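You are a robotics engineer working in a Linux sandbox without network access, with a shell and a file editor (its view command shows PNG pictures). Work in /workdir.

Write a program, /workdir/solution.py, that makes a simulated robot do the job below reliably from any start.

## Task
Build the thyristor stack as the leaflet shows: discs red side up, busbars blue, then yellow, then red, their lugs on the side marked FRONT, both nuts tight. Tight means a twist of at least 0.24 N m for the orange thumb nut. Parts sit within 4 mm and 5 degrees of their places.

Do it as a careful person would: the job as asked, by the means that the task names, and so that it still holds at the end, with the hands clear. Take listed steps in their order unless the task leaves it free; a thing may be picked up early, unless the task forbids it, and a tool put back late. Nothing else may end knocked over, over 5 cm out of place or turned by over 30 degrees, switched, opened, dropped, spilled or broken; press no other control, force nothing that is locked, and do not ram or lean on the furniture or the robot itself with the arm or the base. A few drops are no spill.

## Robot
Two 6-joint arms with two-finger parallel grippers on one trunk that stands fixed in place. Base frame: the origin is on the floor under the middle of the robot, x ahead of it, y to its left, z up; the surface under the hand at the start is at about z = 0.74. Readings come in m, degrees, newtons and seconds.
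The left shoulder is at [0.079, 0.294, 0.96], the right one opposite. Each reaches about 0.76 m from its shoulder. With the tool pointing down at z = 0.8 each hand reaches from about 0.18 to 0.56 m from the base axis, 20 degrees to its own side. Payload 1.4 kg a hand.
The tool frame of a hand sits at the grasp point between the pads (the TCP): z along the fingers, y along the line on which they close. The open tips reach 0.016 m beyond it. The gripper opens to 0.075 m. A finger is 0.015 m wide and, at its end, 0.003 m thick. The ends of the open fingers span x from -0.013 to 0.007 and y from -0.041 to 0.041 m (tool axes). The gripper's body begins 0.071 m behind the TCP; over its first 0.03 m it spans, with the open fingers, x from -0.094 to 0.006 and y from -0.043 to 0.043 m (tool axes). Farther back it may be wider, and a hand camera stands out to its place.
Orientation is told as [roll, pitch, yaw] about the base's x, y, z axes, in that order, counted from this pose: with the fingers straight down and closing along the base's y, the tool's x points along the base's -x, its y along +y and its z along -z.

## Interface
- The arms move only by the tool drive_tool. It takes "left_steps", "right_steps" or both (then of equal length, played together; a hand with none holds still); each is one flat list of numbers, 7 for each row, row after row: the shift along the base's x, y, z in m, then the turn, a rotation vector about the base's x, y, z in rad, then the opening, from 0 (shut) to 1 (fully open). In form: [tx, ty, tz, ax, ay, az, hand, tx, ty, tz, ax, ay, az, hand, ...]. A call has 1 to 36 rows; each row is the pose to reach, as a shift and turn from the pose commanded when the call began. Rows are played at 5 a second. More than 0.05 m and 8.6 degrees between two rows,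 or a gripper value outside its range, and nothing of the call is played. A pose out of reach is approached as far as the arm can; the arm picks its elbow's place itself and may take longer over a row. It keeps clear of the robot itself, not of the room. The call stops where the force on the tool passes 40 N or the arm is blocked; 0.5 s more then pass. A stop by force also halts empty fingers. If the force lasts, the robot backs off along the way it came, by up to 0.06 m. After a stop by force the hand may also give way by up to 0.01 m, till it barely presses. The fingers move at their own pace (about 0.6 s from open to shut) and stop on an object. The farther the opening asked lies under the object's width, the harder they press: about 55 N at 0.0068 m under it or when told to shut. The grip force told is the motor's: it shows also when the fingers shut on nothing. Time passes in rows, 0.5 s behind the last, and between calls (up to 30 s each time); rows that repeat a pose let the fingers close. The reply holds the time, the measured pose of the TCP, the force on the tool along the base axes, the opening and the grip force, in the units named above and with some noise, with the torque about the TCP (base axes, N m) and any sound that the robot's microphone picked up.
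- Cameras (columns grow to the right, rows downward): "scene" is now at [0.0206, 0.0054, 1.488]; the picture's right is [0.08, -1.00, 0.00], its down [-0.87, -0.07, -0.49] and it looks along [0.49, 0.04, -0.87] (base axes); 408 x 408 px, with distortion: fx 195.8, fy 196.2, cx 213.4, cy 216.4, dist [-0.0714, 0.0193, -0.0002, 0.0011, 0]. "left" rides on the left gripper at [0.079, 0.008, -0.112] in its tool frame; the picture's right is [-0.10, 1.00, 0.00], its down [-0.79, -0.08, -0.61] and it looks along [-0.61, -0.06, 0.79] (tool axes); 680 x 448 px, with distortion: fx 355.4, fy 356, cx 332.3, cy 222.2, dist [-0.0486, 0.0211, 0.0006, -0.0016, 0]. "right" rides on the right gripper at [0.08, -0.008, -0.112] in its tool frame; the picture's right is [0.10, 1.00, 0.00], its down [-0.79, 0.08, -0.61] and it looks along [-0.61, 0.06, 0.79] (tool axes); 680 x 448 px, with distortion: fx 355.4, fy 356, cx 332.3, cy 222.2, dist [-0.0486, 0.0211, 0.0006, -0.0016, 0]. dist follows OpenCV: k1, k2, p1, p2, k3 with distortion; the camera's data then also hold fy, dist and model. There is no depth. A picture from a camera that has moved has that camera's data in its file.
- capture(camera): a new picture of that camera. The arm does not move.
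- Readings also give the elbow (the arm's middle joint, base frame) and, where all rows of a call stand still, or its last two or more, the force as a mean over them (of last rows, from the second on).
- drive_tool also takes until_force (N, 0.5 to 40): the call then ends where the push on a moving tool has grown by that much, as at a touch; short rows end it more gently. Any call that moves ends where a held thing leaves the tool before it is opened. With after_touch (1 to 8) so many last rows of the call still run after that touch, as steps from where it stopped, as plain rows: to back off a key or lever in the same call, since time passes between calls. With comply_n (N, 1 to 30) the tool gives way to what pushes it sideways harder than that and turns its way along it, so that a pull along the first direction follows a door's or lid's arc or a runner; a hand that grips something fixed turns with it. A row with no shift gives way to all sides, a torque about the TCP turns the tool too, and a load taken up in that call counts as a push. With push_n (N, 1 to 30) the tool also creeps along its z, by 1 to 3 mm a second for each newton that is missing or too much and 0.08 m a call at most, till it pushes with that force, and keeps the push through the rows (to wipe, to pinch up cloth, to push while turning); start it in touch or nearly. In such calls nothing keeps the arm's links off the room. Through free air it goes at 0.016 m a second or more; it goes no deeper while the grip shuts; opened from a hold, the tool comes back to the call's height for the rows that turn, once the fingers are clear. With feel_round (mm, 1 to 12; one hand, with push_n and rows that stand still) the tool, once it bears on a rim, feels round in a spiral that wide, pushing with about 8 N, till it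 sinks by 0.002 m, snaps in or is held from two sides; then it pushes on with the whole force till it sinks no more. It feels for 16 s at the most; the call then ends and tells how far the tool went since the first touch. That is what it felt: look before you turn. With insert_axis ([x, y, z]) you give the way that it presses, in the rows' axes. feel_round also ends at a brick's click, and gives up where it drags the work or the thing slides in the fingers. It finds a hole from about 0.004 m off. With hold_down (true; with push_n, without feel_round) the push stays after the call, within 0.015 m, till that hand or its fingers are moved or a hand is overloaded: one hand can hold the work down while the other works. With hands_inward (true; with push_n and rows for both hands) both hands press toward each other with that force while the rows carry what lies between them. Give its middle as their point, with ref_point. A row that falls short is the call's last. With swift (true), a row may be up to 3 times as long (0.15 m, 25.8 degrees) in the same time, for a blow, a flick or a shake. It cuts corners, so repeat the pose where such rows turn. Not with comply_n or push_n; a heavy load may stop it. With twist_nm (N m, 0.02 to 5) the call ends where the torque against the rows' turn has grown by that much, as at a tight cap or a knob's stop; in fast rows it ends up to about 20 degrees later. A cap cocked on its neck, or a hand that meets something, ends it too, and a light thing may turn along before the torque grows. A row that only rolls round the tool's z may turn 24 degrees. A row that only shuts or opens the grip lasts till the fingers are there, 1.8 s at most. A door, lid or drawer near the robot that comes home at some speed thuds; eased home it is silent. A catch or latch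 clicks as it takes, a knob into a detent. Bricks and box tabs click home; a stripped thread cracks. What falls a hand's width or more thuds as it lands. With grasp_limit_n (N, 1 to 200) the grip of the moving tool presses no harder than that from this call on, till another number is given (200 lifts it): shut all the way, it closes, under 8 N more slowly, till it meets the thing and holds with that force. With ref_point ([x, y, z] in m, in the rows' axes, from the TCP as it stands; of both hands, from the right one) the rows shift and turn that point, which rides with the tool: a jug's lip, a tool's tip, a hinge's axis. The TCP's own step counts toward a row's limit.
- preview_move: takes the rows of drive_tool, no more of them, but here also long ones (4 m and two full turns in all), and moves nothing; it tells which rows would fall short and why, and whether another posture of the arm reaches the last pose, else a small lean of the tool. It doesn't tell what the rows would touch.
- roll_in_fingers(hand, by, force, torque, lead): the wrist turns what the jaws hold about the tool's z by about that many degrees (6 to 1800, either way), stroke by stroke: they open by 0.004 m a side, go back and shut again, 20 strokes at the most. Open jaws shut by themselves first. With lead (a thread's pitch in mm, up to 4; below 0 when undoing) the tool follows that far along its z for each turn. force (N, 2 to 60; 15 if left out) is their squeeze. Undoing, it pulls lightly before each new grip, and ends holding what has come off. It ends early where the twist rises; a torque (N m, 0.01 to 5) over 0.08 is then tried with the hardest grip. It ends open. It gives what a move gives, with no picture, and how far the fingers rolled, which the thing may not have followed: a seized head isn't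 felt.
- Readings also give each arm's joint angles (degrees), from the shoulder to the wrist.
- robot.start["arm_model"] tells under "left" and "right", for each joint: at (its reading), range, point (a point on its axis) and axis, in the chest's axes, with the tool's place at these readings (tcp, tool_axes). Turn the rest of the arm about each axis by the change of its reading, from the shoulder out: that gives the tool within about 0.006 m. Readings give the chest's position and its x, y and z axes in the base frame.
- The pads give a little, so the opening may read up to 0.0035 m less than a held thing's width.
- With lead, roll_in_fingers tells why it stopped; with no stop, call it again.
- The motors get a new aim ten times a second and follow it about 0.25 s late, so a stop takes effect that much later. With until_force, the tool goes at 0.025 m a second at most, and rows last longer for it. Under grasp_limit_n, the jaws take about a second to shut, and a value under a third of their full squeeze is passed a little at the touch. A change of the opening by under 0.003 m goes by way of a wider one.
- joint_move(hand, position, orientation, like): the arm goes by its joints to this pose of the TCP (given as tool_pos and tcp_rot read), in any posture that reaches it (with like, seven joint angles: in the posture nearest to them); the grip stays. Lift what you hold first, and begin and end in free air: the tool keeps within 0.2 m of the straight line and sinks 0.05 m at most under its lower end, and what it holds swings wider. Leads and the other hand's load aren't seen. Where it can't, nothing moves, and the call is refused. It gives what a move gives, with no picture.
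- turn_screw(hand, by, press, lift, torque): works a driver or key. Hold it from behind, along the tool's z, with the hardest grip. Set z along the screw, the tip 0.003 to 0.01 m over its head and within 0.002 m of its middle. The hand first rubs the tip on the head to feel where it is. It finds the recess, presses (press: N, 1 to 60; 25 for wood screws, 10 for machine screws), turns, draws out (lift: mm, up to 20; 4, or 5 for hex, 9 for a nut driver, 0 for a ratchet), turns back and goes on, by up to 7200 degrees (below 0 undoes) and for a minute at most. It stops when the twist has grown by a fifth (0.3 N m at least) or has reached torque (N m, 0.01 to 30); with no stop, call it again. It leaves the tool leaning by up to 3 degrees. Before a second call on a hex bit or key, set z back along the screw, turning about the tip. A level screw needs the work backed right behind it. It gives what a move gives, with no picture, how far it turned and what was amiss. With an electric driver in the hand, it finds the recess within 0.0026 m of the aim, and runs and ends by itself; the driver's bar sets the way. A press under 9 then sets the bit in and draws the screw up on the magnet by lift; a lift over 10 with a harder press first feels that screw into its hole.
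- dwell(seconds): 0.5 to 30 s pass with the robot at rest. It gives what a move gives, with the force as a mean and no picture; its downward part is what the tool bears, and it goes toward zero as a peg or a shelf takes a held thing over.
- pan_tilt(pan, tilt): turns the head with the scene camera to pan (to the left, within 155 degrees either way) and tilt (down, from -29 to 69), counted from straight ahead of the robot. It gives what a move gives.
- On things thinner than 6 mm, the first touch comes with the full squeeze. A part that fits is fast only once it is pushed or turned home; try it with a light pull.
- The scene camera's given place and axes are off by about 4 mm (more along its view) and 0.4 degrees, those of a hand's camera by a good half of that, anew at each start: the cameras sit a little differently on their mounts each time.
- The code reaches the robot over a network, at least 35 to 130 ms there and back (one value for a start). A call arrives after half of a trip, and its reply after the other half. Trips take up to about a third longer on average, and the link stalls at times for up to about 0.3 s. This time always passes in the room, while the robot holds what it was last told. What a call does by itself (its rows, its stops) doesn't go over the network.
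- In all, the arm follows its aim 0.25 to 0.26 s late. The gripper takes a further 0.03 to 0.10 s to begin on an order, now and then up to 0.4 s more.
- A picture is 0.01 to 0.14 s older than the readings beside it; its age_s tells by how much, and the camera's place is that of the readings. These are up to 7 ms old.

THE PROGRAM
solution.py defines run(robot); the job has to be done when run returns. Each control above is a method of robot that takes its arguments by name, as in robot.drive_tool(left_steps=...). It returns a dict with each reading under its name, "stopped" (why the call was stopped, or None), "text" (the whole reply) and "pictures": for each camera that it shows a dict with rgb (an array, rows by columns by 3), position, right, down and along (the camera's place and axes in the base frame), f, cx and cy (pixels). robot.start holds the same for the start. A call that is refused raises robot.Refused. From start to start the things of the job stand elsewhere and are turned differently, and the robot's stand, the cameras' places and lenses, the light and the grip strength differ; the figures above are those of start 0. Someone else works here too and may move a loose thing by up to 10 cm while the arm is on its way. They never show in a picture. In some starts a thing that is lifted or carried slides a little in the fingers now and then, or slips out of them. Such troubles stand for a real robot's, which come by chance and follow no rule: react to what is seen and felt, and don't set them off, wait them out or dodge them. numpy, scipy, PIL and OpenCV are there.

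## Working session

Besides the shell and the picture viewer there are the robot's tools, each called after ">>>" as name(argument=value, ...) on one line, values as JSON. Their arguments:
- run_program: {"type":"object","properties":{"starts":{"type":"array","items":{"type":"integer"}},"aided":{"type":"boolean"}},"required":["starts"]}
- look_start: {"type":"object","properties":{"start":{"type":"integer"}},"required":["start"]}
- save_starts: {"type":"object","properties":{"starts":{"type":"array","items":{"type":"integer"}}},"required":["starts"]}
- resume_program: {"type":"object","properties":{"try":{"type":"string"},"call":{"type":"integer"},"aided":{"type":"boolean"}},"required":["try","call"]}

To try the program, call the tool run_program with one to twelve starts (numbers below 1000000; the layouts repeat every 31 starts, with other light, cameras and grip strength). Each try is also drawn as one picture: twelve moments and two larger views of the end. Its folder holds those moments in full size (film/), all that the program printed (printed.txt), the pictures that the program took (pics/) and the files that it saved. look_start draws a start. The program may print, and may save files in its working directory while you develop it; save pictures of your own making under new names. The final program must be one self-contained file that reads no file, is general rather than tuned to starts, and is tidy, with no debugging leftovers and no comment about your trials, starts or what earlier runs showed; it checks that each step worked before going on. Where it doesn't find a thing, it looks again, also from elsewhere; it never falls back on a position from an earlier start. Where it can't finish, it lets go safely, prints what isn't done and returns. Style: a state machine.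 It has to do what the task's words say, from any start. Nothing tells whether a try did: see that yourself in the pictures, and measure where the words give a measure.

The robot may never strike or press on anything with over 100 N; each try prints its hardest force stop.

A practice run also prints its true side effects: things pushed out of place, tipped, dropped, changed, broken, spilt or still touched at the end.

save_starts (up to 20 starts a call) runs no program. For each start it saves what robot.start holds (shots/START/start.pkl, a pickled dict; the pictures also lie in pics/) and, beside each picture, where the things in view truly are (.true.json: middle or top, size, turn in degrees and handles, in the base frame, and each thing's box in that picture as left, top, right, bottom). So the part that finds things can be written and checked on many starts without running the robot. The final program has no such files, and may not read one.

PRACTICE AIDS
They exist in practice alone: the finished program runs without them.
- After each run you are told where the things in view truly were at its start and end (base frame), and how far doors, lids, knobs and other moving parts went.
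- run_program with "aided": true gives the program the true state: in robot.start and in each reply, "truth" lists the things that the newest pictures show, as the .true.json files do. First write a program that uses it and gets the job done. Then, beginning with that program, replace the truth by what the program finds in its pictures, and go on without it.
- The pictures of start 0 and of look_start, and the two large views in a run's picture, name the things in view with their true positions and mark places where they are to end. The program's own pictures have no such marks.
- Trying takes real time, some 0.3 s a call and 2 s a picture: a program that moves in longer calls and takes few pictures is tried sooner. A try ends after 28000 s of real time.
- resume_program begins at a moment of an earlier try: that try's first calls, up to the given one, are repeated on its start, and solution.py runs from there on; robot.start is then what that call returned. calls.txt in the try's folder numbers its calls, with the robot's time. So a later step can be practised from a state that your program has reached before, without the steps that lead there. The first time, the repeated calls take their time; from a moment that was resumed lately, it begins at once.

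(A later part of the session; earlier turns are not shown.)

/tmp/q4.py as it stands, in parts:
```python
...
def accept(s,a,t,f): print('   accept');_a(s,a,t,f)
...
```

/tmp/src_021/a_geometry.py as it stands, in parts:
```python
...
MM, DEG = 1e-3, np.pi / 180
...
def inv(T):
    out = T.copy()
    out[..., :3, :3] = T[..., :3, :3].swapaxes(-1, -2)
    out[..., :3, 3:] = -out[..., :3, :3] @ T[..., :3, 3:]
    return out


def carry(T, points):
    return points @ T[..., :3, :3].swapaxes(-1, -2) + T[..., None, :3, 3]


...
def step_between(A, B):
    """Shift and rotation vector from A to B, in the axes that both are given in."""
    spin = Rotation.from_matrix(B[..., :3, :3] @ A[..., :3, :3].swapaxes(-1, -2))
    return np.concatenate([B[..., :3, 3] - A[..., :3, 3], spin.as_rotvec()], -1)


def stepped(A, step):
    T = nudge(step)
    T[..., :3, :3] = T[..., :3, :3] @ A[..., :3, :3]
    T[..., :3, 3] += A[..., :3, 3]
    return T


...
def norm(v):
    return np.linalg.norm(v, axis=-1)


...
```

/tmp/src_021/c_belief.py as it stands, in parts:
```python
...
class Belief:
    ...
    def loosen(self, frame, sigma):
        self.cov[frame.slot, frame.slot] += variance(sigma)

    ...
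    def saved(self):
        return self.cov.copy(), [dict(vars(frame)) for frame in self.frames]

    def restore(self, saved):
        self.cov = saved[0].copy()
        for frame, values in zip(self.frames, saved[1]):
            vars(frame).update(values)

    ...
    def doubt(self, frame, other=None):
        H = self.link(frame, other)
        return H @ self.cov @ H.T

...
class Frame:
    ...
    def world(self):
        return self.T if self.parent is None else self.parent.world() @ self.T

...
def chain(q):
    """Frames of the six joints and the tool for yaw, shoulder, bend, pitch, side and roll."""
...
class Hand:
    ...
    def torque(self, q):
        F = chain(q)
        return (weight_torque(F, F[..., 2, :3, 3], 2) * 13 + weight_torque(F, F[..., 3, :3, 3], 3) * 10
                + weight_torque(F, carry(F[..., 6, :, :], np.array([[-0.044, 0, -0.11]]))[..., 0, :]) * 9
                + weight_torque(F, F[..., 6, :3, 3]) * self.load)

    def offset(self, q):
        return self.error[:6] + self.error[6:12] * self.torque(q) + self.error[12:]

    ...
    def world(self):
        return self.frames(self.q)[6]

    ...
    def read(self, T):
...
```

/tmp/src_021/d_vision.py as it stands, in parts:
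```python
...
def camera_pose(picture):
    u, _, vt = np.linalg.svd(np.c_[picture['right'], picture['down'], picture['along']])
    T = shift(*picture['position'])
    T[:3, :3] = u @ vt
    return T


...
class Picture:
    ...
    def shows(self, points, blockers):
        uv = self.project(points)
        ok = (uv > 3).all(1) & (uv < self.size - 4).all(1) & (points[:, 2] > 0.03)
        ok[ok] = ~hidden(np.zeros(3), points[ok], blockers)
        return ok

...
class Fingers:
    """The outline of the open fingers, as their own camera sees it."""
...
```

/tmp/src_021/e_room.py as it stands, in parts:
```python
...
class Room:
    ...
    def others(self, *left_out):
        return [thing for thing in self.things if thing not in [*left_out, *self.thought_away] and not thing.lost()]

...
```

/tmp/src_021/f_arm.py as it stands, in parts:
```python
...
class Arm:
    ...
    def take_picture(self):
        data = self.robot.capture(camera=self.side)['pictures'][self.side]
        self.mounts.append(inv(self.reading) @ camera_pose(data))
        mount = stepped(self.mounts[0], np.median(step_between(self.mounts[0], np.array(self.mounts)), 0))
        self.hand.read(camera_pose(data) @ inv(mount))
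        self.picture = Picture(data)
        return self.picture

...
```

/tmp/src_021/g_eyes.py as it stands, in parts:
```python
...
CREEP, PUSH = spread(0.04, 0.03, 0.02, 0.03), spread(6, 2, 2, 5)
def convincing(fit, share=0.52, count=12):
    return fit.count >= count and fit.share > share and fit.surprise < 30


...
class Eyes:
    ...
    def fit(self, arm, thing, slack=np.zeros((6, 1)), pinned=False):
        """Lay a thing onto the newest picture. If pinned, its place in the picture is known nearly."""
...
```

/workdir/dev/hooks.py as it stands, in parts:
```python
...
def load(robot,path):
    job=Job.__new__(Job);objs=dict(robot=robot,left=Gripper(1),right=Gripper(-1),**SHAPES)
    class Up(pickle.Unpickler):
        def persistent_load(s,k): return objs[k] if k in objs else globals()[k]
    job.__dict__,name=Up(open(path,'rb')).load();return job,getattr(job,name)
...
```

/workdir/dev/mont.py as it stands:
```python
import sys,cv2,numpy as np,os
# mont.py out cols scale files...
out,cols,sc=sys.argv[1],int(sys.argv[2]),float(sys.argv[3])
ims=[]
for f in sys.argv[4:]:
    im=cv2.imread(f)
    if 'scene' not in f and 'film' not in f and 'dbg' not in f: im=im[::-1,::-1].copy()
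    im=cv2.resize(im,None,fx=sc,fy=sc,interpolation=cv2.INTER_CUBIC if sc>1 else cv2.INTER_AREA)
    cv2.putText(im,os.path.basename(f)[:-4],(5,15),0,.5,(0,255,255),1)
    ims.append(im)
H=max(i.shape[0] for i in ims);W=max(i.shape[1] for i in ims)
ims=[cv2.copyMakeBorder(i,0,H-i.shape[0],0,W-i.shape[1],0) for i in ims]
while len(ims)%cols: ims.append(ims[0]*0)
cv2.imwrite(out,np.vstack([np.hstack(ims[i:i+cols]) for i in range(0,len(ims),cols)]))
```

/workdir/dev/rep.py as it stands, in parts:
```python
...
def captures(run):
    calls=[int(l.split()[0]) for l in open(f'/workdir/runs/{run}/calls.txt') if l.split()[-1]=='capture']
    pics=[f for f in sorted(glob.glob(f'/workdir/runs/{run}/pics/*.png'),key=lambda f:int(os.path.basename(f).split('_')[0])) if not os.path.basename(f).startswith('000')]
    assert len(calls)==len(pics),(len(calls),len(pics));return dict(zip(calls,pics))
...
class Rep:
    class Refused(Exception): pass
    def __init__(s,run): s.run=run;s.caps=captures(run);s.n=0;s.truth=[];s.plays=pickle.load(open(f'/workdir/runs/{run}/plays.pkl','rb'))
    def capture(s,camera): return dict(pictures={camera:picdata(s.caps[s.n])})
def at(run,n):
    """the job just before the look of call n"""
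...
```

View /workdir/m.png

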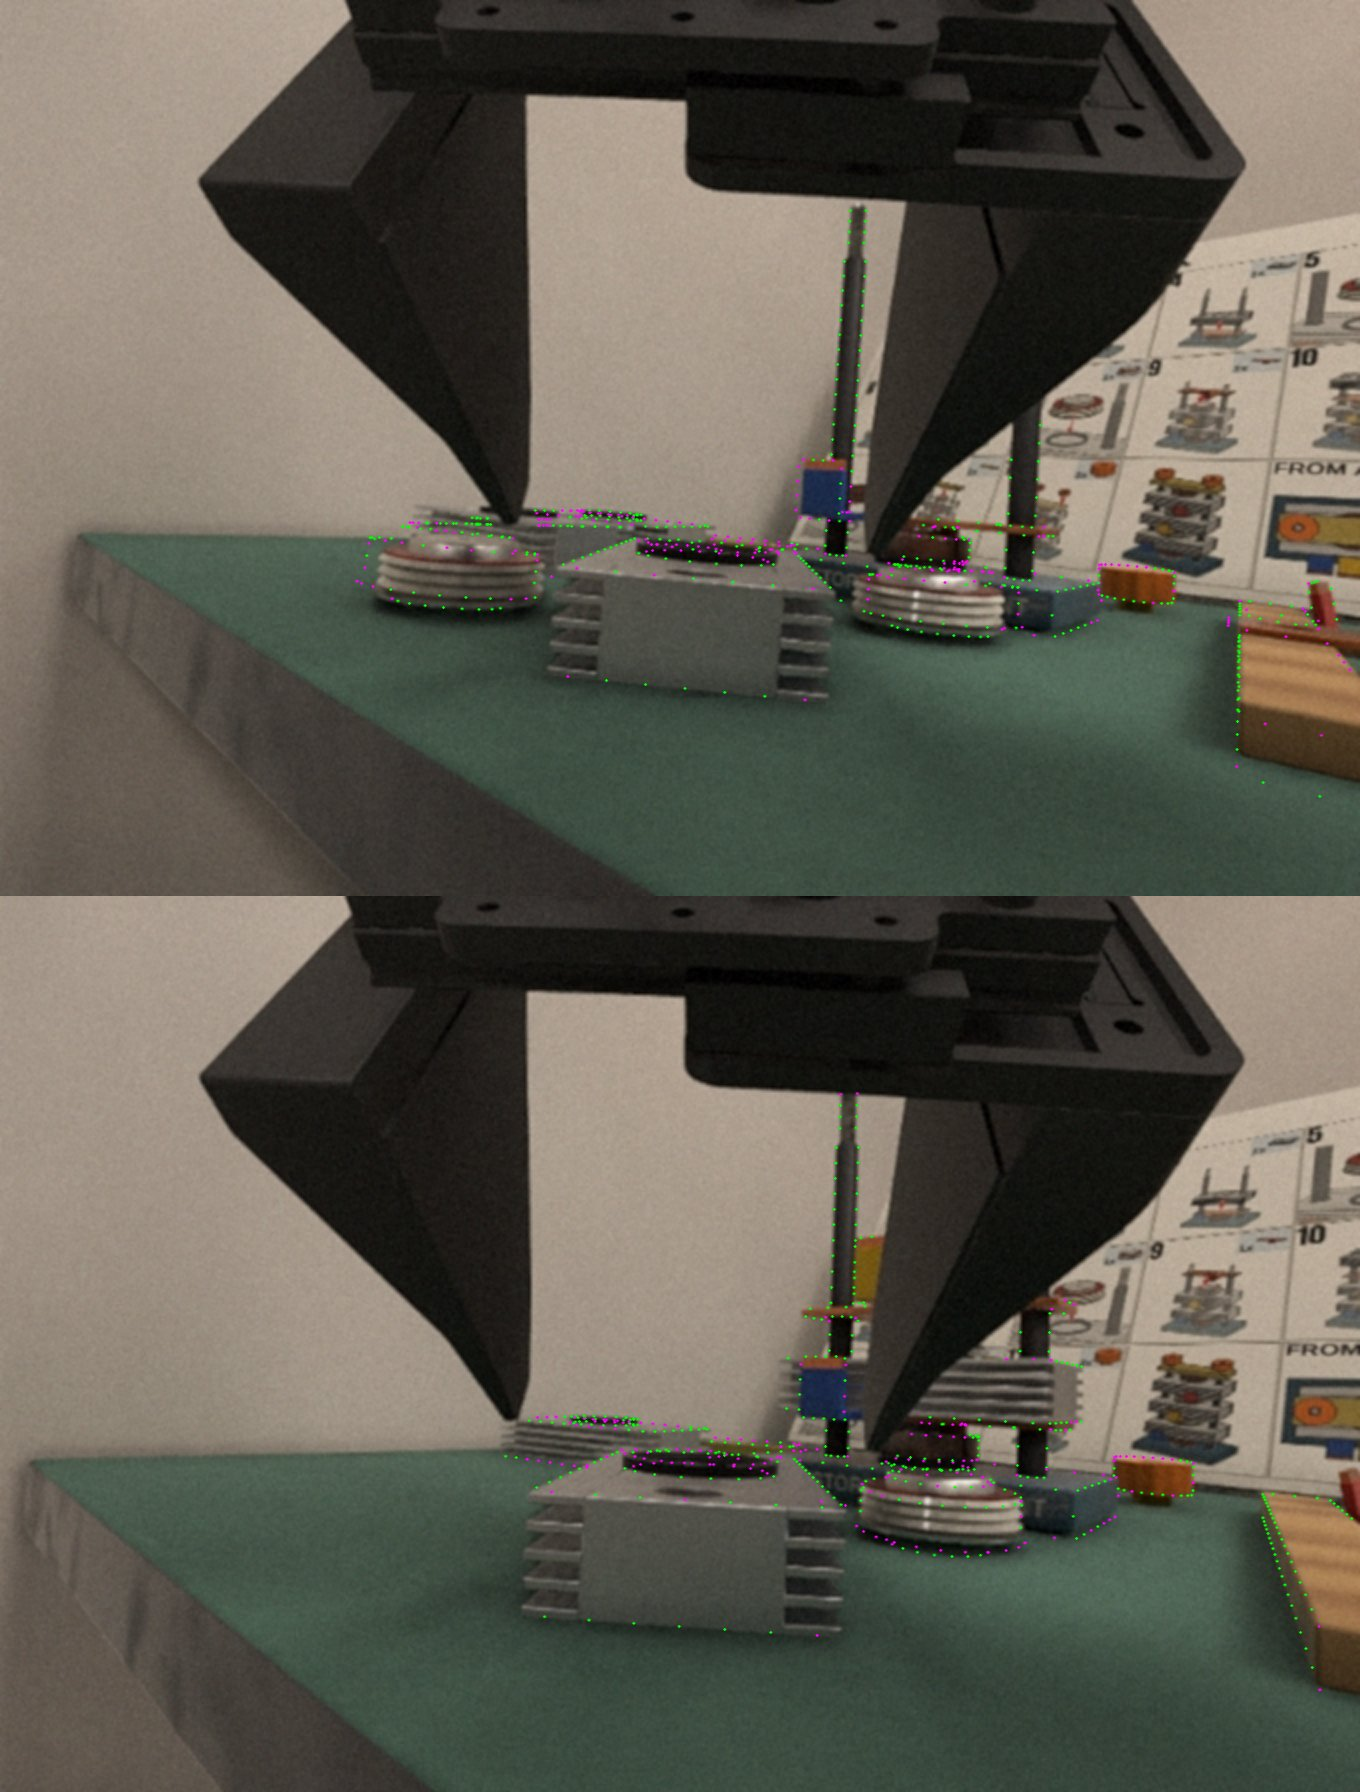

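```bash
cd /workdir; cat > /tmp/q5.py <<'EOF'
exec(open('/workdir/dev/rep.py').read())
def log(job,*a): pass
def attempt(s,arm,extra):
    b=s.belief;room=s.room;picture=arm.picture
    if extra: b.loosen(arm.hand,np.r_[np.zeros(12),extra*arm.hand.PLAY])
    V=inv(arm.eye.world());T0=arm.hand.world()
    shown=[t for t in room.others() if picture.shows(carry(V@t.world(),t.shape.corners),Fingers.solids).any()]
    shown.sort(key=lambda t:np.trace(b.doubt(t,arm.eye))/t.shape.radius)
    if extra:
        first={t:s.fit(arm,t) for t in shown[:5]}
        shown.sort(key=lambda t:-(first[t].share-.4)*np.sqrt(first[t].count) if t in first else 9)
    fits=[]
    for t in shown:
        b.loosen(t,CREEP if t.slack is None else .08*t.slack);f=s.fit(arm,t);fits.append(f)
        if convincing(f): s.accept(arm,t,f)
    n=sum(f.count for f in fits)
    return sum(f.share*f.count*(f.surprise<30) for f in fits)/max(n,1),n,sum(map(convincing,fits)),step_between(T0,arm.hand.world())*U
for run in sys.argv[1:]:
    caps=captures(run);cks=sorted({int(os.path.basename(f).split('_')[1]) for f in glob.glob(f'/workdir/runs/{run}/ck_*_fetch.pkl')+glob.glob(f'/workdir/runs/{run}/ck_*_lower.pkl')+glob.glob(f'/workdir/runs/{run}/ck_*_haul.pkl')})
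    for k in cks:
        n=min(c for c in caps if c>k)
        job,arm=at(run,n);arm.take_picture();sv=job.belief.saved();out=[]
        for extra in (0,4):
            job.belief.restore(sv);t0=time.time();r=attempt(job.eyes,arm,extra);out.append('%.2f/%d/%d %s %.1fs'%(*r,time.time()-t0))
        print(run[-7:],n,arm.side[0],*out,sep=' | ',flush=True)
EOF
(OMP_NUM_THREADS=1 timeout 500 python3 /tmp/q5.py 021_start5 > /tmp/a.txt 2>&1 & OMP_NUM_THREADS=1 timeout 500 python3 /tmp/q5.py 021_start6 > /tmp/b.txt 2>&1; wait); cat /tmp/a.txt /tmp/b.txt
```

```text
_start5 | 21 | l | 0.60/305/3 [ 3.85  0.28 -0.17  0.12 -0.57  0.47] 0.2s | 0.62/301/3 [ 4.21  0.38 -0.21  0.19 -0.75  0.68] 0.5s
_start5 | 32 | r | 0.72/545/6 [-4.01  1.35  0.87 -0.08  0.09  0.32] 0.2s | 0.73/539/6 [-3.85  2.28  1.1  -0.17  0.07  0.34] 0.4s
_start5 | 56 | l | 0.64/598/7 [ 0.98  0.97 -0.1   0.1  -0.04  0.16] 0.1s | 0.64/593/8 [ 0.98  1.55 -0.63  0.41 -0.06 -0.04] 0.7s
_start5 | 66 | r | 0.84/812/14 [ 0.65  1.15  0.7   0.36 -0.12 -0.04] 0.2s | 0.85/814/14 [ 0.71  1.25  0.54  0.39 -0.1  -0.02] 0.6s
_start5 | 84 | l | 0.83/166/2 [-1.17 -0.73  0.48  0.1   0.33 -0.28] 0.0s | 0.88/166/2 [-1.88 -1.1   1.06  0.38  0.29 -0.28] 0.2s
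_start5 | 101 | r | 0.36/653/4 [-0.83  0.73 -1.06  0.31  0.32  0.21] 0.1s | 0.60/628/8 [-4.49  2.68 -2.95  0.03  0.05  0.49] 0.5s
_start5 | 112 | r | 0.70/287/4 [-2.49  1.1  -1.34 -0.06  0.1   0.23] 0.1s | 0.75/288/5 [-2.71  1.36 -1.9  -0.38 -0.16  0.21] 0.3s
_start5 | 130 | r | 0.69/385/5 [-0.04  1.37  0.31  0.12 -0.03  0.15] 0.1s | 0.71/381/5 [-0.19  1.65  0.15  0.16 -0.06  0.06] 0.4s
_start5 | 140 | l | 0.84/552/9 [ 0.3   0.31 -0.28 -0.03  0.09  0.21] 0.2s | 0.84/550/9 [ 0.48  0.19 -0.1  -0.02  0.16  0.25] 0.5s
_start5 | 160 | l | 0.56/447/6 [-0.6  -2.    0.88 -0.38 -0.04 -0.19] 0.2s | 0.58/478/7 [-0.   -3.84  1.23 -0.37  0.07 -0.27] 0.5s
_start5 | 174 | r | 0.85/475/7 [ 0.14  0.85  0.23  0.02  0.01 -0.12] 0.1s | 0.84/473/7 [-0.52  2.06  0.9  -0.26 -0.09 -0.19] 0.5s
_start5 | 191 | l | 0.67/500/7 [ 1.29  0.2   0.67 -0.01 -0.2   0.1 ] 0.1s | 0.68/500/7 [ 1.61  0.15  0.82  0.01 -0.11  0.06] 0.5s
_start5 | 200 | r | 0.83/704/14 [ 0.17 -0.07  0.17  0.06 -0.05 -0.21] 0.2s | 0.82/705/14 [ 0.22 -0.07  0.08  0.08 -0.03 -0.22] 0.5s
_start5 | 224 | r | 0.64/567/9 [-0.43  0.9  -0.45  0.02  0.16  0.2 ] 0.1s | 0.62/574/7 [-0.57  0.99 -0.91 -0.13  0.09  0.29] 0.4s
_start5 | 234 | r | 0.69/568/11 [-0.23  0.11 -0.88 -0.09 -0.03  0.09] 0.1s | 0.67/567/10 [-0.46  0.18 -1.27 -0.18 -0.14  0.15] 0.7s
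_start5 | 245 | l | 0.84/493/11 [0.04 0.9  0.1  0.1  0.01 0.18] 0.1s | 0.84/491/11 [-0.23  0.84  0.38  0.15  0.01  0.24] 0.5s
_start5 | 264 | l | 0.64/720/13 [ 0.84  0.59  0.37 -0.06 -0.04  0.23] 0.2s | 0.64/715/11 [ 0.97  1.01  0.42 -0.08  0.02  0.12] 0.5s
_start5 | 282 | r | 0.63/536/8 [-0.07 -0.05 -0.77 -0.05  0.06  0.04] 0.1s | 0.65/547/8 [-0.01  0.07 -0.92 -0.07  0.02 -0.  ] 0.5s
_start5 | 296 | l | 0.78/344/8 [ 0.67  0.09  0.11  0.02 -0.13  0.03] 0.2s | 0.77/344/8 [ 0.97  0.02 -0.15  0.01 -0.12  0.  ] 0.6s
_start5 | 316 | r | 0.85/151/3 [ 0.27 -1.15 -0.14 -0.11 -0.07 -0.17] 0.1s | 0.89/148/3 [ 0.48 -1.56 -0.45 -0.11 -0.1  -0.22] 0.2s
_start5 | 337 | l | 0.77/510/9 [ 0.73 -0.68  0.64 -0.09 -0.15 -0.06] 0.2s | 0.78/509/9 [ 0.75 -0.7   0.99  0.   -0.06 -0.05] 0.6s
_start5 | 347 | r | 0.81/523/11 [-0.01 -0.39  0.19 -0.02  0.01 -0.14] 0.2s | 0.81/521/11 [-0.16 -0.31  0.35 -0.05  0.   -0.16] 0.4s
_start5 | 367 | l | 0.80/260/6 [ 0.31  0.46  0.76 -0.11 -0.03  0.14] 0.1s | 0.80/260/6 [ 0.15  0.82  0.89 -0.13  0.03  0.13] 0.4s
_start5 | 382 | r | 0.73/290/5 [-1.81  2.01 -0.06  0.1  -0.06  0.21] 0.1s | 0.72/289/5 [-2.01  2.29 -0.15  0.04 -0.13  0.15] 0.3s
_start5 | 394 | l | 0.80/463/11 [-0.05  0.45 -0.27  0.    0.06  0.12] 0.2s | 0.81/464/11 [ 0.08  0.8  -0.41 -0.1   0.09  0.13] 0.5s
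_start5 | 415 | l | 0.70/510/9 [-0.11 -1.58  0.73 -0.12 -0.1  -0.18] 0.2s | 0.71/505/9 [-0.15 -1.98  0.85 -0.03 -0.08 -0.13] 0.4s
_start5 | 426 | r | 0.83/586/11 [-0.46 -0.66  0.3  -0.12  0.08 -0.11] 0.2s | 0.84/581/11 [-0.75 -0.37  0.96 -0.28  0.02 -0.09] 0.5s
_start5 | 442 | l | 0.22/135/1 [-0.19  0.05 -0.45  0.06  0.01 -0.05] 0.1s | 0.35/135/2 [-3.53 -5.41 -2.09  0.18  0.41 -0.21] 0.3s
_start5 | 452 | l | 0.80/108/2 [-1.05 -0.93 -0.91  0.06  0.27 -0.31] 0.0s | 0.94/108/2 [-1.9  -1.37 -1.23  0.14  0.56 -0.57] 0.2s
_start5 | 467 | l | 0.67/95/2 [ 1.42  1.57  1.99  0.03 -0.39  0.26] 0.1s | 0.82/95/2 [ 2.42  3.22  2.89  0.1  -0.57  0.31] 0.2s
_start5 | 479 | l | 0.93/71/1 [-1.08 -1.32 -0.66 -0.1   0.14 -0.03] 0.0s | 0.92/71/1 [-0.2  -2.34 -1.13 -0.27  0.02  0.03] 0.1s
_start5 | 493 | l | 0.67/468/10 [ 0.38  0.6   0.03 -0.05  0.01  0.17] 0.2s | 0.67/471/8 [ 0.24  0.86  0.04 -0.08  0.08  0.08] 0.4s
_start5 | 504 | l | 0.68/438/10 [ 0.03 -1.19  0.29 -0.04 -0.07 -0.24] 0.2s | 0.68/438/9 [ 0.24 -1.31  0.25 -0.05 -0.1  -0.35] 0.5s
_start5 | 519 | r | 0.67/381/9 [-0.01 -0.75 -1.07 -0.13  0.08 -0.04] 0.1s | 0.68/372/10 [ 0.91 -0.94 -1.59 -0.16  0.   -0.1 ] 0.4s
_start5 | 528 | l | 0.76/428/9 [ 0.35 -0.2   0.24 -0.04 -0.11  0.01] 0.2s | 0.76/425/9 [ 0.11 -0.66  0.46  0.04 -0.09  0.11] 0.5s
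_start6 | 28 | r | 0.79/146/4 [ 0.22 -5.9   0.89 -0.44 -0.1  -0.08] 0.1s | 0.80/156/4 [ 1.24 -5.58  0.83 -0.8  -0.16  0.03] 0.3s
_start6 | 41 | l | 0.86/732/9 [ 0.25  0.03 -0.37  0.1   0.09 -0.16] 0.2s | 0.85/732/9 [ 0.44 -0.05 -0.39  0.13  0.11 -0.15] 0.6s
_start6 | 60 | r | 0.83/121/3 [ 0.92 -0.75 -0.63 -0.3  -0.1  -0.09] 0.1s | 0.84/123/3 [ 1.01 -1.44 -0.57 -0.39 -0.29 -0.16] 0.2s
_start6 | 76 | l | 0.77/713/12 [-0.46 -0.24  0.76 -0.01 -0.08 -0.05] 0.2s | 0.77/716/12 [-0.43 -0.52  0.85  0.06 -0.04 -0.08] 0.5s
_start6 | 85 | r | 0.84/685/12 [-0.31  0.53 -0.6   0.09  0.14  0.05] 0.2s | 0.85/684/12 [-0.04  0.65 -0.74  0.09  0.16  0.06] 0.5s
_start6 | 107 | r | 0.83/361/5 [ 0.41  0.25  0.16  0.02 -0.11 -0.07] 0.1s | 0.84/361/5 [ 0.55  0.57  0.02 -0.03 -0.14 -0.14] 0.4s
_start6 | 125 | r | 0.65/750/11 [ 1.19  0.39  0.2   0.16 -0.42 -0.02] 0.2s | 0.66/753/11 [ 1.66  0.01 -0.03  0.12 -0.5  -0.02] 0.5s
_start6 | 135 | l | 0.77/606/9 [ 0.26  0.55 -0.07 -0.03  0.03  0.18] 0.2s | 0.77/600/9 [ 0.31  0.62 -0.12 -0.06  0.05  0.18] 0.5s
_start6 | 157 | l | 0.71/380/10 [ 1.1   0.06  0.27 -0.   -0.11  0.18] 0.1s | 0.71/385/10 [ 1.22  0.17  0.35  0.02 -0.11  0.15] 0.5s
_start6 | 171 | r | 0.80/239/7 [ 0.09  0.45  0.13  0.    0.   -0.15] 0.1s | 0.80/239/7 [ 0.02  0.49  0.24 -0.07 -0.03 -0.17] 0.3s
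_start6 | 191 | l | 0.72/524/9 [ 0.04 -0.17 -0.13  0.02 -0.01 -0.08] 0.2s | 0.72/532/8 [ 0.25 -0.24 -0.21  0.03 -0.03 -0.15] 0.5s
_start6 | 202 | r | 0.16/622/0 [0. 0. 0. 0. 0. 0.] 0.2s | 0.71/577/8 [-11.68  -2.23 -14.34  -0.81   3.69   0.03] 0.6s
_start6 | 227 | r | 0.83/93/2 [-0.58 -0.03 -0.22  0.    0.12  0.01] 0.0s | 0.85/92/2 [-0.71  0.03 -0.24 -0.01  0.08  0.04] 0.2s
_start6 | 237 | l | 0.84/501/9 [ 0.12 -0.78  0.18 -0.16  0.13 -0.09] 0.1s | 0.86/500/9 [ 0.56 -0.74 -0.   -0.2   0.16 -0.11] 0.5s
_start6 | 258 | r | 0.88/184/3 [ 1.13 -0.32  0.42  0.1  -0.09 -0.18] 0.0s | 0.88/184/3 [ 1.64 -0.23  0.39  0.26 -0.04 -0.26] 0.2s
_start6 | 275 | r | 0.61/288/4 [ 0.3  -0.21  0.24 -0.02 -0.    0.02] 0.1s | 0.61/289/4 [-0.   -0.38  0.36 -0.04  0.09  0.16] 0.3s
_start6 | 284 | l | 0.83/793/13 [ 0.4  -0.37  0.01 -0.16 -0.02  0.13] 0.2s | 0.83/798/13 [ 0.71 -0.26 -0.19 -0.2   0.01  0.11] 0.6s
_start6 | 306 | r | 0.89/238/4 [ 0.55 -0.58  0.58 -0.03 -0.06 -0.02] 0.1s | 0.91/238/4 [ 0.4  -0.88  1.1   0.01  0.05  0.04] 0.2s
_start6 | 320 | l | 0.76/591/10 [-0.36 -0.44 -0.23  0.    0.01 -0.11] 0.2s | 0.76/589/10 [-0.39 -0.5  -0.23  0.01  0.01 -0.1 ] 0.5s
_start6 | 334 | r | 0.85/176/3 [-0.14  0.93  0.59  0.1  -0.04  0.22] 0.2s | 0.86/176/4 [-0.34  0.58  1.37  0.03  0.15  0.39] 0.7s
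_start6 | 345 | l | 0.72/768/10 [ 0.37  0.31  0.12 -0.   -0.02  0.14] 0.2s | 0.73/772/11 [0.43 0.31 0.21 0.   0.01 0.15] 0.5s
_start6 | 359 | r | 0.65/525/10 [-0.34  0.63 -0.26  0.06  0.1  -0.01] 0.3s | 0.66/532/9 [-0.02  0.8  -0.52  0.08  0.08  0.02] 0.7s
_start6 | 367 | l | 0.79/612/11 [-1.   -0.03 -0.46  0.1   0.13 -0.14] 0.2s | 0.80/609/11 [-1.25 -0.25 -0.04  0.18  0.13 -0.16] 0.5s
_start6 | 387 | l | 0.68/593/10 [ 0.28  0.09  0.42 -0.06 -0.06 -0.  ] 0.1s | 0.68/593/10 [ 0.23  0.19  0.41 -0.1  -0.08 -0.  ] 0.4s
_start6 | 406 | r | 0.85/228/5 [ 1.11  0.61  0.29 -0.02 -0.09  0.06] 0.2s | 0.84/228/5 [ 1.05  0.14  0.28 -0.01 -0.05  0.14] 0.5s
_start6 | 417 | l | 0.79/554/11 [ 0.42 -0.06 -0.19 -0.03 -0.05  0.12] 0.2s | 0.79/557/11 [ 0.45 -0.35 -0.32 -0.01 -0.06  0.15] 0.5s
_start6 | 440 | r | 0.78/63/1 [ 1.21 -0.77  0.83 -0.01 -0.2  -0.12] 0.1s | 0.76/63/1 [ 1.18 -1.07  1.    0.02 -0.13 -0.17] 0.1s
_start6 | 448 | l | 0.81/538/12 [ 0.3   0.77  0.03  0.14 -0.01  0.26] 0.2s | 0.82/536/11 [ 0.01  0.68  0.37  0.21 -0.02  0.31] 0.5s
_start6 | 464 | r | 0.90/58/1 [ 0.87 -0.96  1.11 -0.03 -0.18 -0.11] 0.0s | 0.91/58/1 [ 0.84 -1.21  1.56 -0.11 -0.16 -0.14] 0.1s
_start6 | 475 | l | 0.75/235/4 [ 0.24 -0.21  0.34 -0.07 -0.07  0.02] 0.1s | 0.77/238/5 [ 0.39 -0.41  0.18 -0.1  -0.08  0.01] 0.4s
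```

```bash
cd /workdir; grep -E "^#(19[8-9]|2[0-2][0-9]) " runs/021_start6/log.txt | cut -c1-240; for r in runs/02[01]_*; do echo $r; grep -E "look . seen [01] |innov ([4-9]|[1-9][0-9])\." $r/log.txt | cut -c1-200 | awk -F'[# ]' '$2>25'; done
```

```text
#198  look l seen 10 innov 0.4  | disc 0.68/38/1 true-est [-6.97 -8.64 -0.17] tilt 1 inhand [ 1.15 -0.29 -0.35  0.4   0.32 -0.18]
#198 BRING 606s 
#201 LOWER 621s 
#202  found thumb nut  true-est [  1.72 -24.55 -15.11] tilt 0 z 0.74 yaw -126.0
#202  look r seen 5 innov 2.6 clam!0.52/71/9 thum!0.64/33/10 disc!0.33/30/1  inhand [ 1.15 -0.29 -0.35  0.4   0.32 -0.18]
#203  look l seen 4 innov 1.5 foot!0.23/79/24 cool!0.45/40/8 blue!0.24/29/3 insu!0.28/47/1  inhand [ 1.17 -0.3  -0.36  0.4   0.32 -0.19]
#203  both disc n 0 r0.15/48/0 l0.63/38/0 r0.43/61/26 l0.68/37/0 l0.68/37/0 r0.15/48/0 moved 1.9 true-est [ -9.09 -11.71  -0.65] tilt 3  inhand [ 1.26 -0.26 -0.47  0.37  0.75 -0.16]
#210  found thumb nut moved 18 true-est [-12.51 -11.84   0.32] tilt 0 z 0.74 yaw -126.0
#210  look r seen 7 innov 1.4 thum!0.91/22/0  inhand [ 1.26 -0.26 -0.47  0.37  0.75 -0.16]
#211  look l seen 6 innov 1.2   inhand [ 1.27 -0.26 -0.47  0.37  0.76 -0.16]
#211  both disc n 2 r0.69/51/23 l0.56/39/4 r0.78/51/3 l0.49/37/2 l0.75/36/0 r0.71/52/26 moved 0.7 true-est [ -7.74 -12.03  -1.54] tilt 6  inhand [ 1.09 -0.74 -0.66  0.41  0.48 -0.39]
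#221 CHECK 674s 
#222  look r seen 8 innov 0.6 thum!0.86/22/1 
#223  look l seen 3 innov 1.2 cool!0.68/65/5 
#223  both disc n 2 r0.80/61/1 l0.71/42/1 moved 2.3 true-est [ -9.37 -10.85  -0.73] tilt 0  seat [ 0.82  0.42 -0.39 -0.17 -0.24 -0.02]
#223 CHOOSE 678s 
#223 FETCH 678s yellow busbar right cost 1.7 lean 0 at [  0. -48.   6.] w18 from [174. -26.]/0 to STACK tilt 0 z 80
#227  look r seen 2 innov 0.6  | yell 0.85/53/2 true-est [-9.84 -3.43 -0.95] tilt 0
runs/020_start18
#175  look r seen 1 innov 2.7  | cool 0.94/95/4 true-est [-10.51  12.34   0.88] tilt 0
#178  look r seen 1 innov 2.0  | cool 0.69/81/8 true-est [-10.98  11.8    0.88] tilt 0
#184  look r seen 1 innov 0.0  | cool 0.71/76/2 true-est [-10.98  13.22  -1.7 ] tilt 1 inhand [ 1.49 -0.14  2.89 -0.2   2.36  0.07]
#471  look r seen 1 innov 0.3  | cool 0.91/94/1 true-est [-8.7  12.2   0.87] tilt 0
#477  look r seen 1 innov 0.0  | cool 0.78/94/0 true-est [-8.74 11.61  0.66] tilt 1 inhand [-0.52 -0.02  1.28 -0.13 -0.05 -0.03]
#520  look r seen 1 innov 1.9  | clam 0.93/56/7 true-est [-8.67 10.43  0.61] tilt 0
#528  look r seen 1 innov 0.0  | clam 0.89/28/1 true-est [-8.21  9.41 -0.82] tilt 1 inhand [ 0.05 -0.06  0.61  0.46 -0.31 -0.11]
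runs/020_start20
#408  look r seen 1 innov 1.6  | clam 0.86/58/7 true-est [ 0.82 -3.16  0.59] tilt 0
#418  look r seen 1 innov 0.0  | clam 0.83/36/1 true-est [ 3.   -2.7  -0.27] tilt 0 inhand [-1.48 -0.17 -0.15 -0.11 -0.38  0.21]
#454  look r seen 1 innov 0.9  | thum 0.88/40/2 true-est [ 1.54 -2.35  0.08] tilt 0 z 0.74 yaw -108.0
#461  look r seen 1 innov 0.0  | thum 0.89/27/0 true-est [ 0.67 -3.03 -0.41] tilt 0 z 0.776 yaw -108.0 inhand [ 0.21  0.25 -0.09  0.05 -0.07 -0.07]
runs/020_start6
#266  look l seen 1 innov 0.0  | yell 0.00/0/inf true-est [-6.88 -9.19 -3.47] tilt 14 inhand [  0.35  -2.1   -4.21 -16.84   0.21  -0.3 ]
runs/020_start9
runs/021_start2
#223  look r seen 1 innov 0.3  
#253  look r seen 1 innov 0.2  
#357  look l seen 1 innov 1.3  | clam 0.94/71/2 true-est [-1.57 -4.93  0.23] tilt 0
#359  look l seen 1 innov 0.3  | clam 0.91/69/1 true-est [-1.56 -4.96  0.24] tilt 0
#369  look l seen 1 innov 1.4  | clam 0.90/58/6 true-est [ 0.16 -4.8   0.32] tilt 0
#374  look l seen 1 innov 0.0  | clam 0.84/51/1 true-est [ 1.34 -5.36 -0.85] tilt 1 inhand [-2.05  0.02 -0.56 -0.2   0.08 -0.14]
runs/021_start4
#245  look l seen 1 innov 0.2  
#402  look r seen 1 innov 0.5 clam!0.24/58/7 | clam 0.24/58/7 true-est [69.51 -5.18 -0.05] tilt 0
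runs/021_start5
#32  look r seen 6 innov 4.3   inhand [-0.3  -0.07 -1.09  0.1   1.03 -0.04]
#307  look r seen 1 innov 0.3  
#457  look l seen 1 innov 0.1  | clam 0.88/59/1 true-est [12.45  3.73  2.98] tilt 0
#470  look l seen 1 innov 1.0  | clam 0.71/62/9 true-est [10.35  5.29  4.25] tilt 0
#479  look l seen 1 innov 1.8  | clam 0.93/71/7 true-est [ 2.48 15.68  3.05] tilt 0
#482  look l seen 1 innov 0.7  | clam 0.92/71/9 true-est [ 2.64 16.15  3.02] tilt 0
runs/021_start6
#28  look r seen 4 innov 6.0  | insu 0.77/57/2 true-est [-5.46 -4.18  0.08] tilt 0
#440  look r seen 1 innov 1.7  | insu 0.78/63/5 true-est [ -5.44 -16.57   0.08] tilt 0
#445  look r seen 1 innov 0.0  | insu 0.75/51/1 true-est [ -6.1  -16.87  -0.69] tilt 1 inhand [ 0.1  -0.8  -0.64 -0.66 -0.32  0.15]
#464  look r seen 1 innov 1.7  | clam 0.90/58/8 true-est [-11.33 -16.34   0.33] tilt 0
#472  look r seen 1 innov 0.0  | clam 0.92/38/1 true-est [ -9.78 -16.41   0.42] tilt 0 inhand [-2.   -0.4   0.08 -0.33  0.22  0.14]
```

```bash
cd /workdir; cat > /tmp/q6.py <<'EOF'
src=open('/tmp/q5.py').read();exec(src[:src.index('for run in sys.argv')])
run='021_start6'
P=pickle.load(open(f'/workdir/runs/{run}/plays.pkl','rb'))
for p in P:
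    if p['side']=='right' and 160<p['n']<230: print(p['n'],p['rows'],'q0',p['q0']/DEG,'q',p['q']/DEG,'dq',(p['q']-p['aim'])/DEG)
for n in (181,183,202,227):
    job,arm=at(run,n);arm.take_picture();h=arm.hand;o0=h.offset(h.q);print(n,'q',h.q/DEG,'torque',h.torque(h.q));print(' err',h.error.reshape(3,6)/DEG,'sd',np.sqrt(np.diag(job.belief.cov)[h.slot]).reshape(3,6)/DEG)
    print(attempt(job.eyes,arm,12),'change',(h.offset(h.q)-o0)/DEG)
EOF
OMP_NUM_THREADS=1 timeout 500 python3 /tmp/q6.py; rm -f m.png; python3 dev/mont.py m.png 2 0.5 runs/021_start6/dbg_{202,203,210,211}.jpg
```

```text
168 6 q0 [-13.49 -13.73  92.14  75.43   2.45 -15.9 ] q [10.   12.74 75.87 67.88  1.08 -3.94] dq [-0.35 -0.53  0.29 -0.86  0.8  -0.4 ]
170 15 q0 [10.03 12.71 75.9  67.88  0.98 -3.86] q [ 34.76  33.56  92.48  37.57   0.58 -57.49] dq [-0.16 -0.05  0.02  0.26  0.77  0.03]
172 2 q0 [ 34.79  33.57  92.51  37.55   0.53 -57.47] q [ 34.62  34.72  93.34  35.34   0.58 -57.83] dq [-0.24 -0.25  0.23 -0.14  0.79 -0.23]
173 4 q0 [ 34.62  34.72  93.34  35.34   0.58 -57.83] q [ 34.76  37.29  94.01  32.15   0.49 -57.8 ] dq [-0.12 -0.25  0.1   0.05  0.7  -0.23]
174 1 q0 [ 34.76  37.29  94.01  32.15   0.49 -57.8 ] q [ 34.66  37.61  94.07  31.91   0.46 -57.8 ] dq [-0.22 -0.15  0.11  0.07  0.67 -0.24]
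175 1 q0 [ 34.66  37.61  94.07  31.91   0.46 -57.8 ] q [ 34.82  37.61  94.24  31.56  -0.02 -57.65] dq [-0.06 -0.14  0.27 -0.28  0.2  -0.09]
176 6 q0 [ 34.82  37.61  94.24  31.56  -0.02 -57.65] q [ 34.84  32.16  92.38  38.82   0.07 -57.63] dq [ 0.01 -0.22  0.48 -0.47  0.28 -0.02]
179 4 q0 [ 41.78  43.68  72.43  46.84   0.45 -14.59] q [ 41.76  43.75  72.78  46.52   0.43 -14.72] dq [-0.03  0.07  0.35 -0.32 -0.02 -0.13]
180 10 q0 [ 41.76  43.75  72.78  46.52   0.43 -14.72] q [47.52 45.27 61.06 58.06  1.4  45.43] dq [-0.27  0.4  -0.38  0.27  0.09 -0.21]
182 10 q0 [47.51 45.21 61.12 57.99  1.38 45.48] q [ 20.38  12.99  92.26  54.78   3.85 -34.  ] dq [-0.05  0.16  0.29  0.25  0.03 -0.17]
184 10 q0 [ 20.35  12.93  92.34  54.69   3.79 -33.95] q [-13.07 -13.42  92.32  75.13   1.7  -15.61] dq [ 0.03  0.03  0.06 -0.1  -0.13 -0.08]
201 13 q0 [-13.05 -13.42  92.24  75.1    1.62 -15.58] q [  5.78  60.38  14.84  77.22  15.39 -69.21] dq [-0.01 -0.17  0.37 -0.72  0.07 -0.07]
225 13 q0 [  5.79  59.95  14.81  77.77  15.42 -69.22] q [  27.12   -2.35  126.89   37.87   -0.08 -108.62] dq [-0.33  0.16 -0.19  0.23  0.35 -0.36]
226 5 q0 [  27.12   -2.35  126.89   37.87   -0.08 -108.62] q [  27.43    4.96  131.88   25.86   -0.17 -108.72] dq [-0.18  0.17  0.26 -0.17  0.29 -0.45]
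228 2 q0 [  27.53    4.99  131.88   25.92   -0.24 -108.64] q [  27.44    6.97  132.57   23.28   -0.11 -108.8 ] dq [-0.15 -0.04  0.18  0.34  0.41 -0.52]
229 1 q0 [  27.44    6.97  132.57   23.28   -0.11 -108.8 ] q [  27.57    7.19  132.49   23.22   -0.59 -108.09] dq [-0.02  0.17  0.1   0.24 -0.08  0.18]
181 q [47.51 45.21 61.12 57.99  1.38 45.48] torque [-0.   10.63  4.64  0.04 -0.01 -0.  ]
 err [[-1.75  0.15  0.23  2.42  0.49  0.95]
 [ 0.    0.06  0.01  0.48  0.53  0.03]
 [ 0.    0.    0.   -0.   -0.01  0.  ]] sd [[0.34 0.2  0.15 0.07 0.05 0.13]
 [0.   0.01 0.03 0.08 0.18 0.5 ]
 [0.06 0.05 0.06 0.12 0.11 0.15]]
(np.float64(0.6640625), 256, np.int64(6), array([-0.29,  0.07,  0.9 , -0.03,  0.18, -0.04])) change [-0.01  0.05 -0.27  0.36  0.11  0.03]
183 q [ 20.35  12.93  92.34  54.69   3.79 -33.95] torque [-0.    6.64  4.75  0.13 -0.03  0.  ]
 err [[-1.76  0.14  0.23  2.43  0.49  0.95]
 [ 0.    0.06  0.01  0.49  0.53  0.03]
 [ 0.   -0.   -0.    0.03 -0.    0.  ]] sd [[0.34 0.2  0.15 0.07 0.05 0.13]
 [0.   0.01 0.03 0.08 0.18 0.5 ]
 [0.06 0.05 0.06 0.12 0.11 0.15]]
(np.float64(0.8631984585741811), 519, np.int64(10), array([-0.61,  1.38,  0.06, -0.21,  0.05,  0.13])) change [ 0.37  0.07 -0.07  0.11 -0.19  0.23]
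202 q [  5.8   59.75  15.87  76.72  15.35 -69.16] torque [-0.   12.22  4.92  0.28 -0.13  0.  ]
 err [[-1.75  0.19  0.21  2.44  0.5   0.95]
 [ 0.    0.05  0.01  0.48  0.55  0.03]
 [ 0.    0.    0.    0.    0.   -0.  ]] sd [[0.33 0.19 0.14 0.07 0.05 0.13]
 [0.   0.01 0.03 0.08 0.18 0.5 ]
 [0.06 0.05 0.06 0.12 0.12 0.15]]
(np.float64(0.6577060931899642), 558, np.int64(7), array([-11.83,  -1.01, -13.81,  -1.28,   3.56,   0.24])) change [ 0.34  0.72  1.48  1.46 -1.01 -0.06]
227 q [  27.53    4.99  131.88   25.92   -0.24 -108.64] torque [-0.    4.08  3.35  0.07  0.    0.  ]
 err [[-1.67  0.05  0.19  2.49  0.44  0.97]
 [ 0.    0.07  0.01  0.49  0.53  0.02]
 [ 0.    0.    0.    0.   -0.   -0.  ]] sd [[0.33 0.19 0.14 0.06 0.05 0.13]
 [0.   0.01 0.03 0.08 0.18 0.5 ]
 [0.06 0.05 0.06 0.12 0.12 0.15]]
(np.float64(0.8369565217391305), 92, np.int64(2), array([-0.96, -0.01, -0.32,  0.03, -0.17,  0.02])) change [ 0.15 -0.24  0.4  -0.33 -0.04  0.13]
```

View /workdir/m.png

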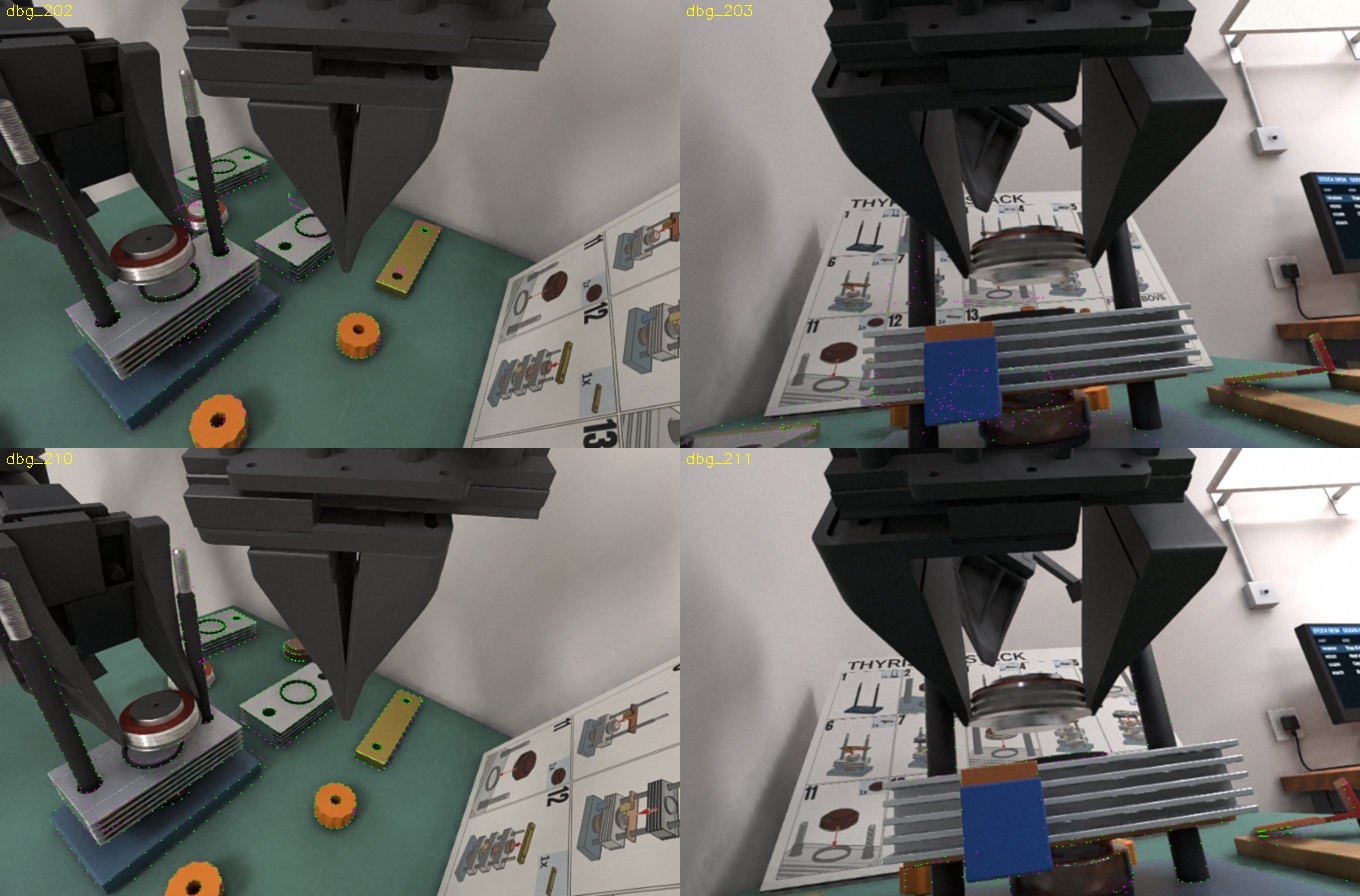

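```bash
cd /workdir; cat > /tmp/q7.py <<'EOF'
exec(open('/workdir/dev/rep.py').read())
out=[]
for run in sorted(os.path.basename(r) for r in glob.glob('/workdir/runs/02[01]_*')):
    caps=captures(run);r=Rep(run);ck=sorted(glob.glob(f'/workdir/runs/{run}/ck_*'))[-1];job,_=load(r,ck)
    for n,f in caps.items():
        if 'scene' in f: continue
        a=[a for a in job.arms if a.side in f][0];mount=stepped(a.mounts[0],np.median(step_between(a.mounts[0],np.array(a.mounts)),0))
        d=json.load(open(f[:-4]+'.json'));T=camera_pose(d)@inv(mount);p=[p for p in r.plays if p['side']==a.side and p['n']<n][-1]
        if n-p['n']>2: continue
        s=step_between(a.hand.place@chain(p['q'])[6],T)*U
        out.append((norm(s[3:]),norm(s[:3]),run,n,n-p['n'],p['rows'],p['q'][2]/DEG,d.get('age_s'),norm(p['q']-p['q0'])/DEG))
out.sort(reverse=True)
for o in out[:25]: print('%.2f deg %.2f mm %s #%d +%d rows %d bend %.0f age %s travel %.0f'%o)
print(len(out),np.percentile([o[0] for o in out],[50,75,90,95]),np.percentile([o[1] for o in out],[50,75,90,95]))
EOF
OMP_NUM_THREADS=1 timeout 500 python3 /tmp/q7.py; sed -n 198,205p runs/021_start6/calls.txt
```

```text
0.79 deg 4.85 mm 020_start20 #196 +1 rows 17 bend 27 age 0.033 travel 120
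0.72 deg 4.96 mm 021_start2 #227 +1 rows 18 bend 12 age 0.041 travel 139
0.50 deg 3.22 mm 020_start20 #421 +2 rows 6 bend 61 age 0.032 travel 82
0.49 deg 1.92 mm 020_start6 #248 +2 rows 18 bend 70 age 0.05 travel 107
0.46 deg 1.02 mm 020_start6 #211 +2 rows 14 bend 71 age 0.029 travel 85
0.44 deg 2.75 mm 020_start20 #581 +2 rows 18 bend 31 age 0.051 travel 195
0.43 deg 2.29 mm 020_start9 #457 +1 rows 3 bend 15 age 0.033 travel 10
0.42 deg 2.50 mm 021_start5 #5 +1 rows 11 bend 31 age 0.046 travel 94
0.42 deg 2.36 mm 021_start4 #384 +1 rows 6 bend 22 age 0.038 travel 101
0.40 deg 1.97 mm 020_start9 #395 +1 rows 5 bend 13 age 0.033 travel 12
0.39 deg 2.96 mm 020_start9 #658 +1 rows 11 bend 29 age 0.022 travel 84
0.38 deg 1.05 mm 020_start20 #16 +1 rows 9 bend 70 age 0.024 travel 57
0.34 deg 2.00 mm 021_start4 #324 +1 rows 14 bend 18 age 0.02 travel 107
0.32 deg 1.89 mm 021_start2 #271 +1 rows 14 bend 59 age 0.045 travel 78
0.31 deg 0.67 mm 020_start6 #406 +2 rows 2 bend 57 age 0.034 travel 5
0.30 deg 1.46 mm 020_start20 #22 +1 rows 9 bend 106 age 0.037 travel 102
0.29 deg 2.58 mm 021_start5 #457 +1 rows 1 bend 18 age 0.048 travel 1
0.29 deg 1.38 mm 020_start18 #132 +2 rows 5 bend 77 age 0.035 travel 14
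0.28 deg 0.40 mm 021_start6 #417 +1 rows 9 bend 63 age 0.029 travel 59
0.28 deg 1.00 mm 021_start2 #16 +1 rows 10 bend 89 age 0.039 travel 62
0.28 deg 1.36 mm 020_start6 #432 +2 rows 2 bend 60 age 0.024 travel 3
0.27 deg 2.58 mm 020_start20 #236 +1 rows 12 bend 29 age 0.055 travel 120
0.27 deg 1.84 mm 020_start20 #90 +2 rows 7 bend 73 age 0.048 travel 38
0.26 deg 0.88 mm 020_start20 #125 +2 rows 9 bend 52 age 0.051 travel 57
0.26 deg 1.78 mm 021_start5 #479 +1 rows 11 bend 64 age 0.048 travel 73
891 [0.08 0.11 0.15 0.2 ] [0.49 0.76 1.16 1.44]
198 329.0 s capture
199 331.2 s drive_tool
200 332.8 s drive_tool
201 336.4 s drive_tool
202 336.4 s capture
203 338.6 s capture
204 341.1 s drive_tool
205 341.9 s drive_tool
```

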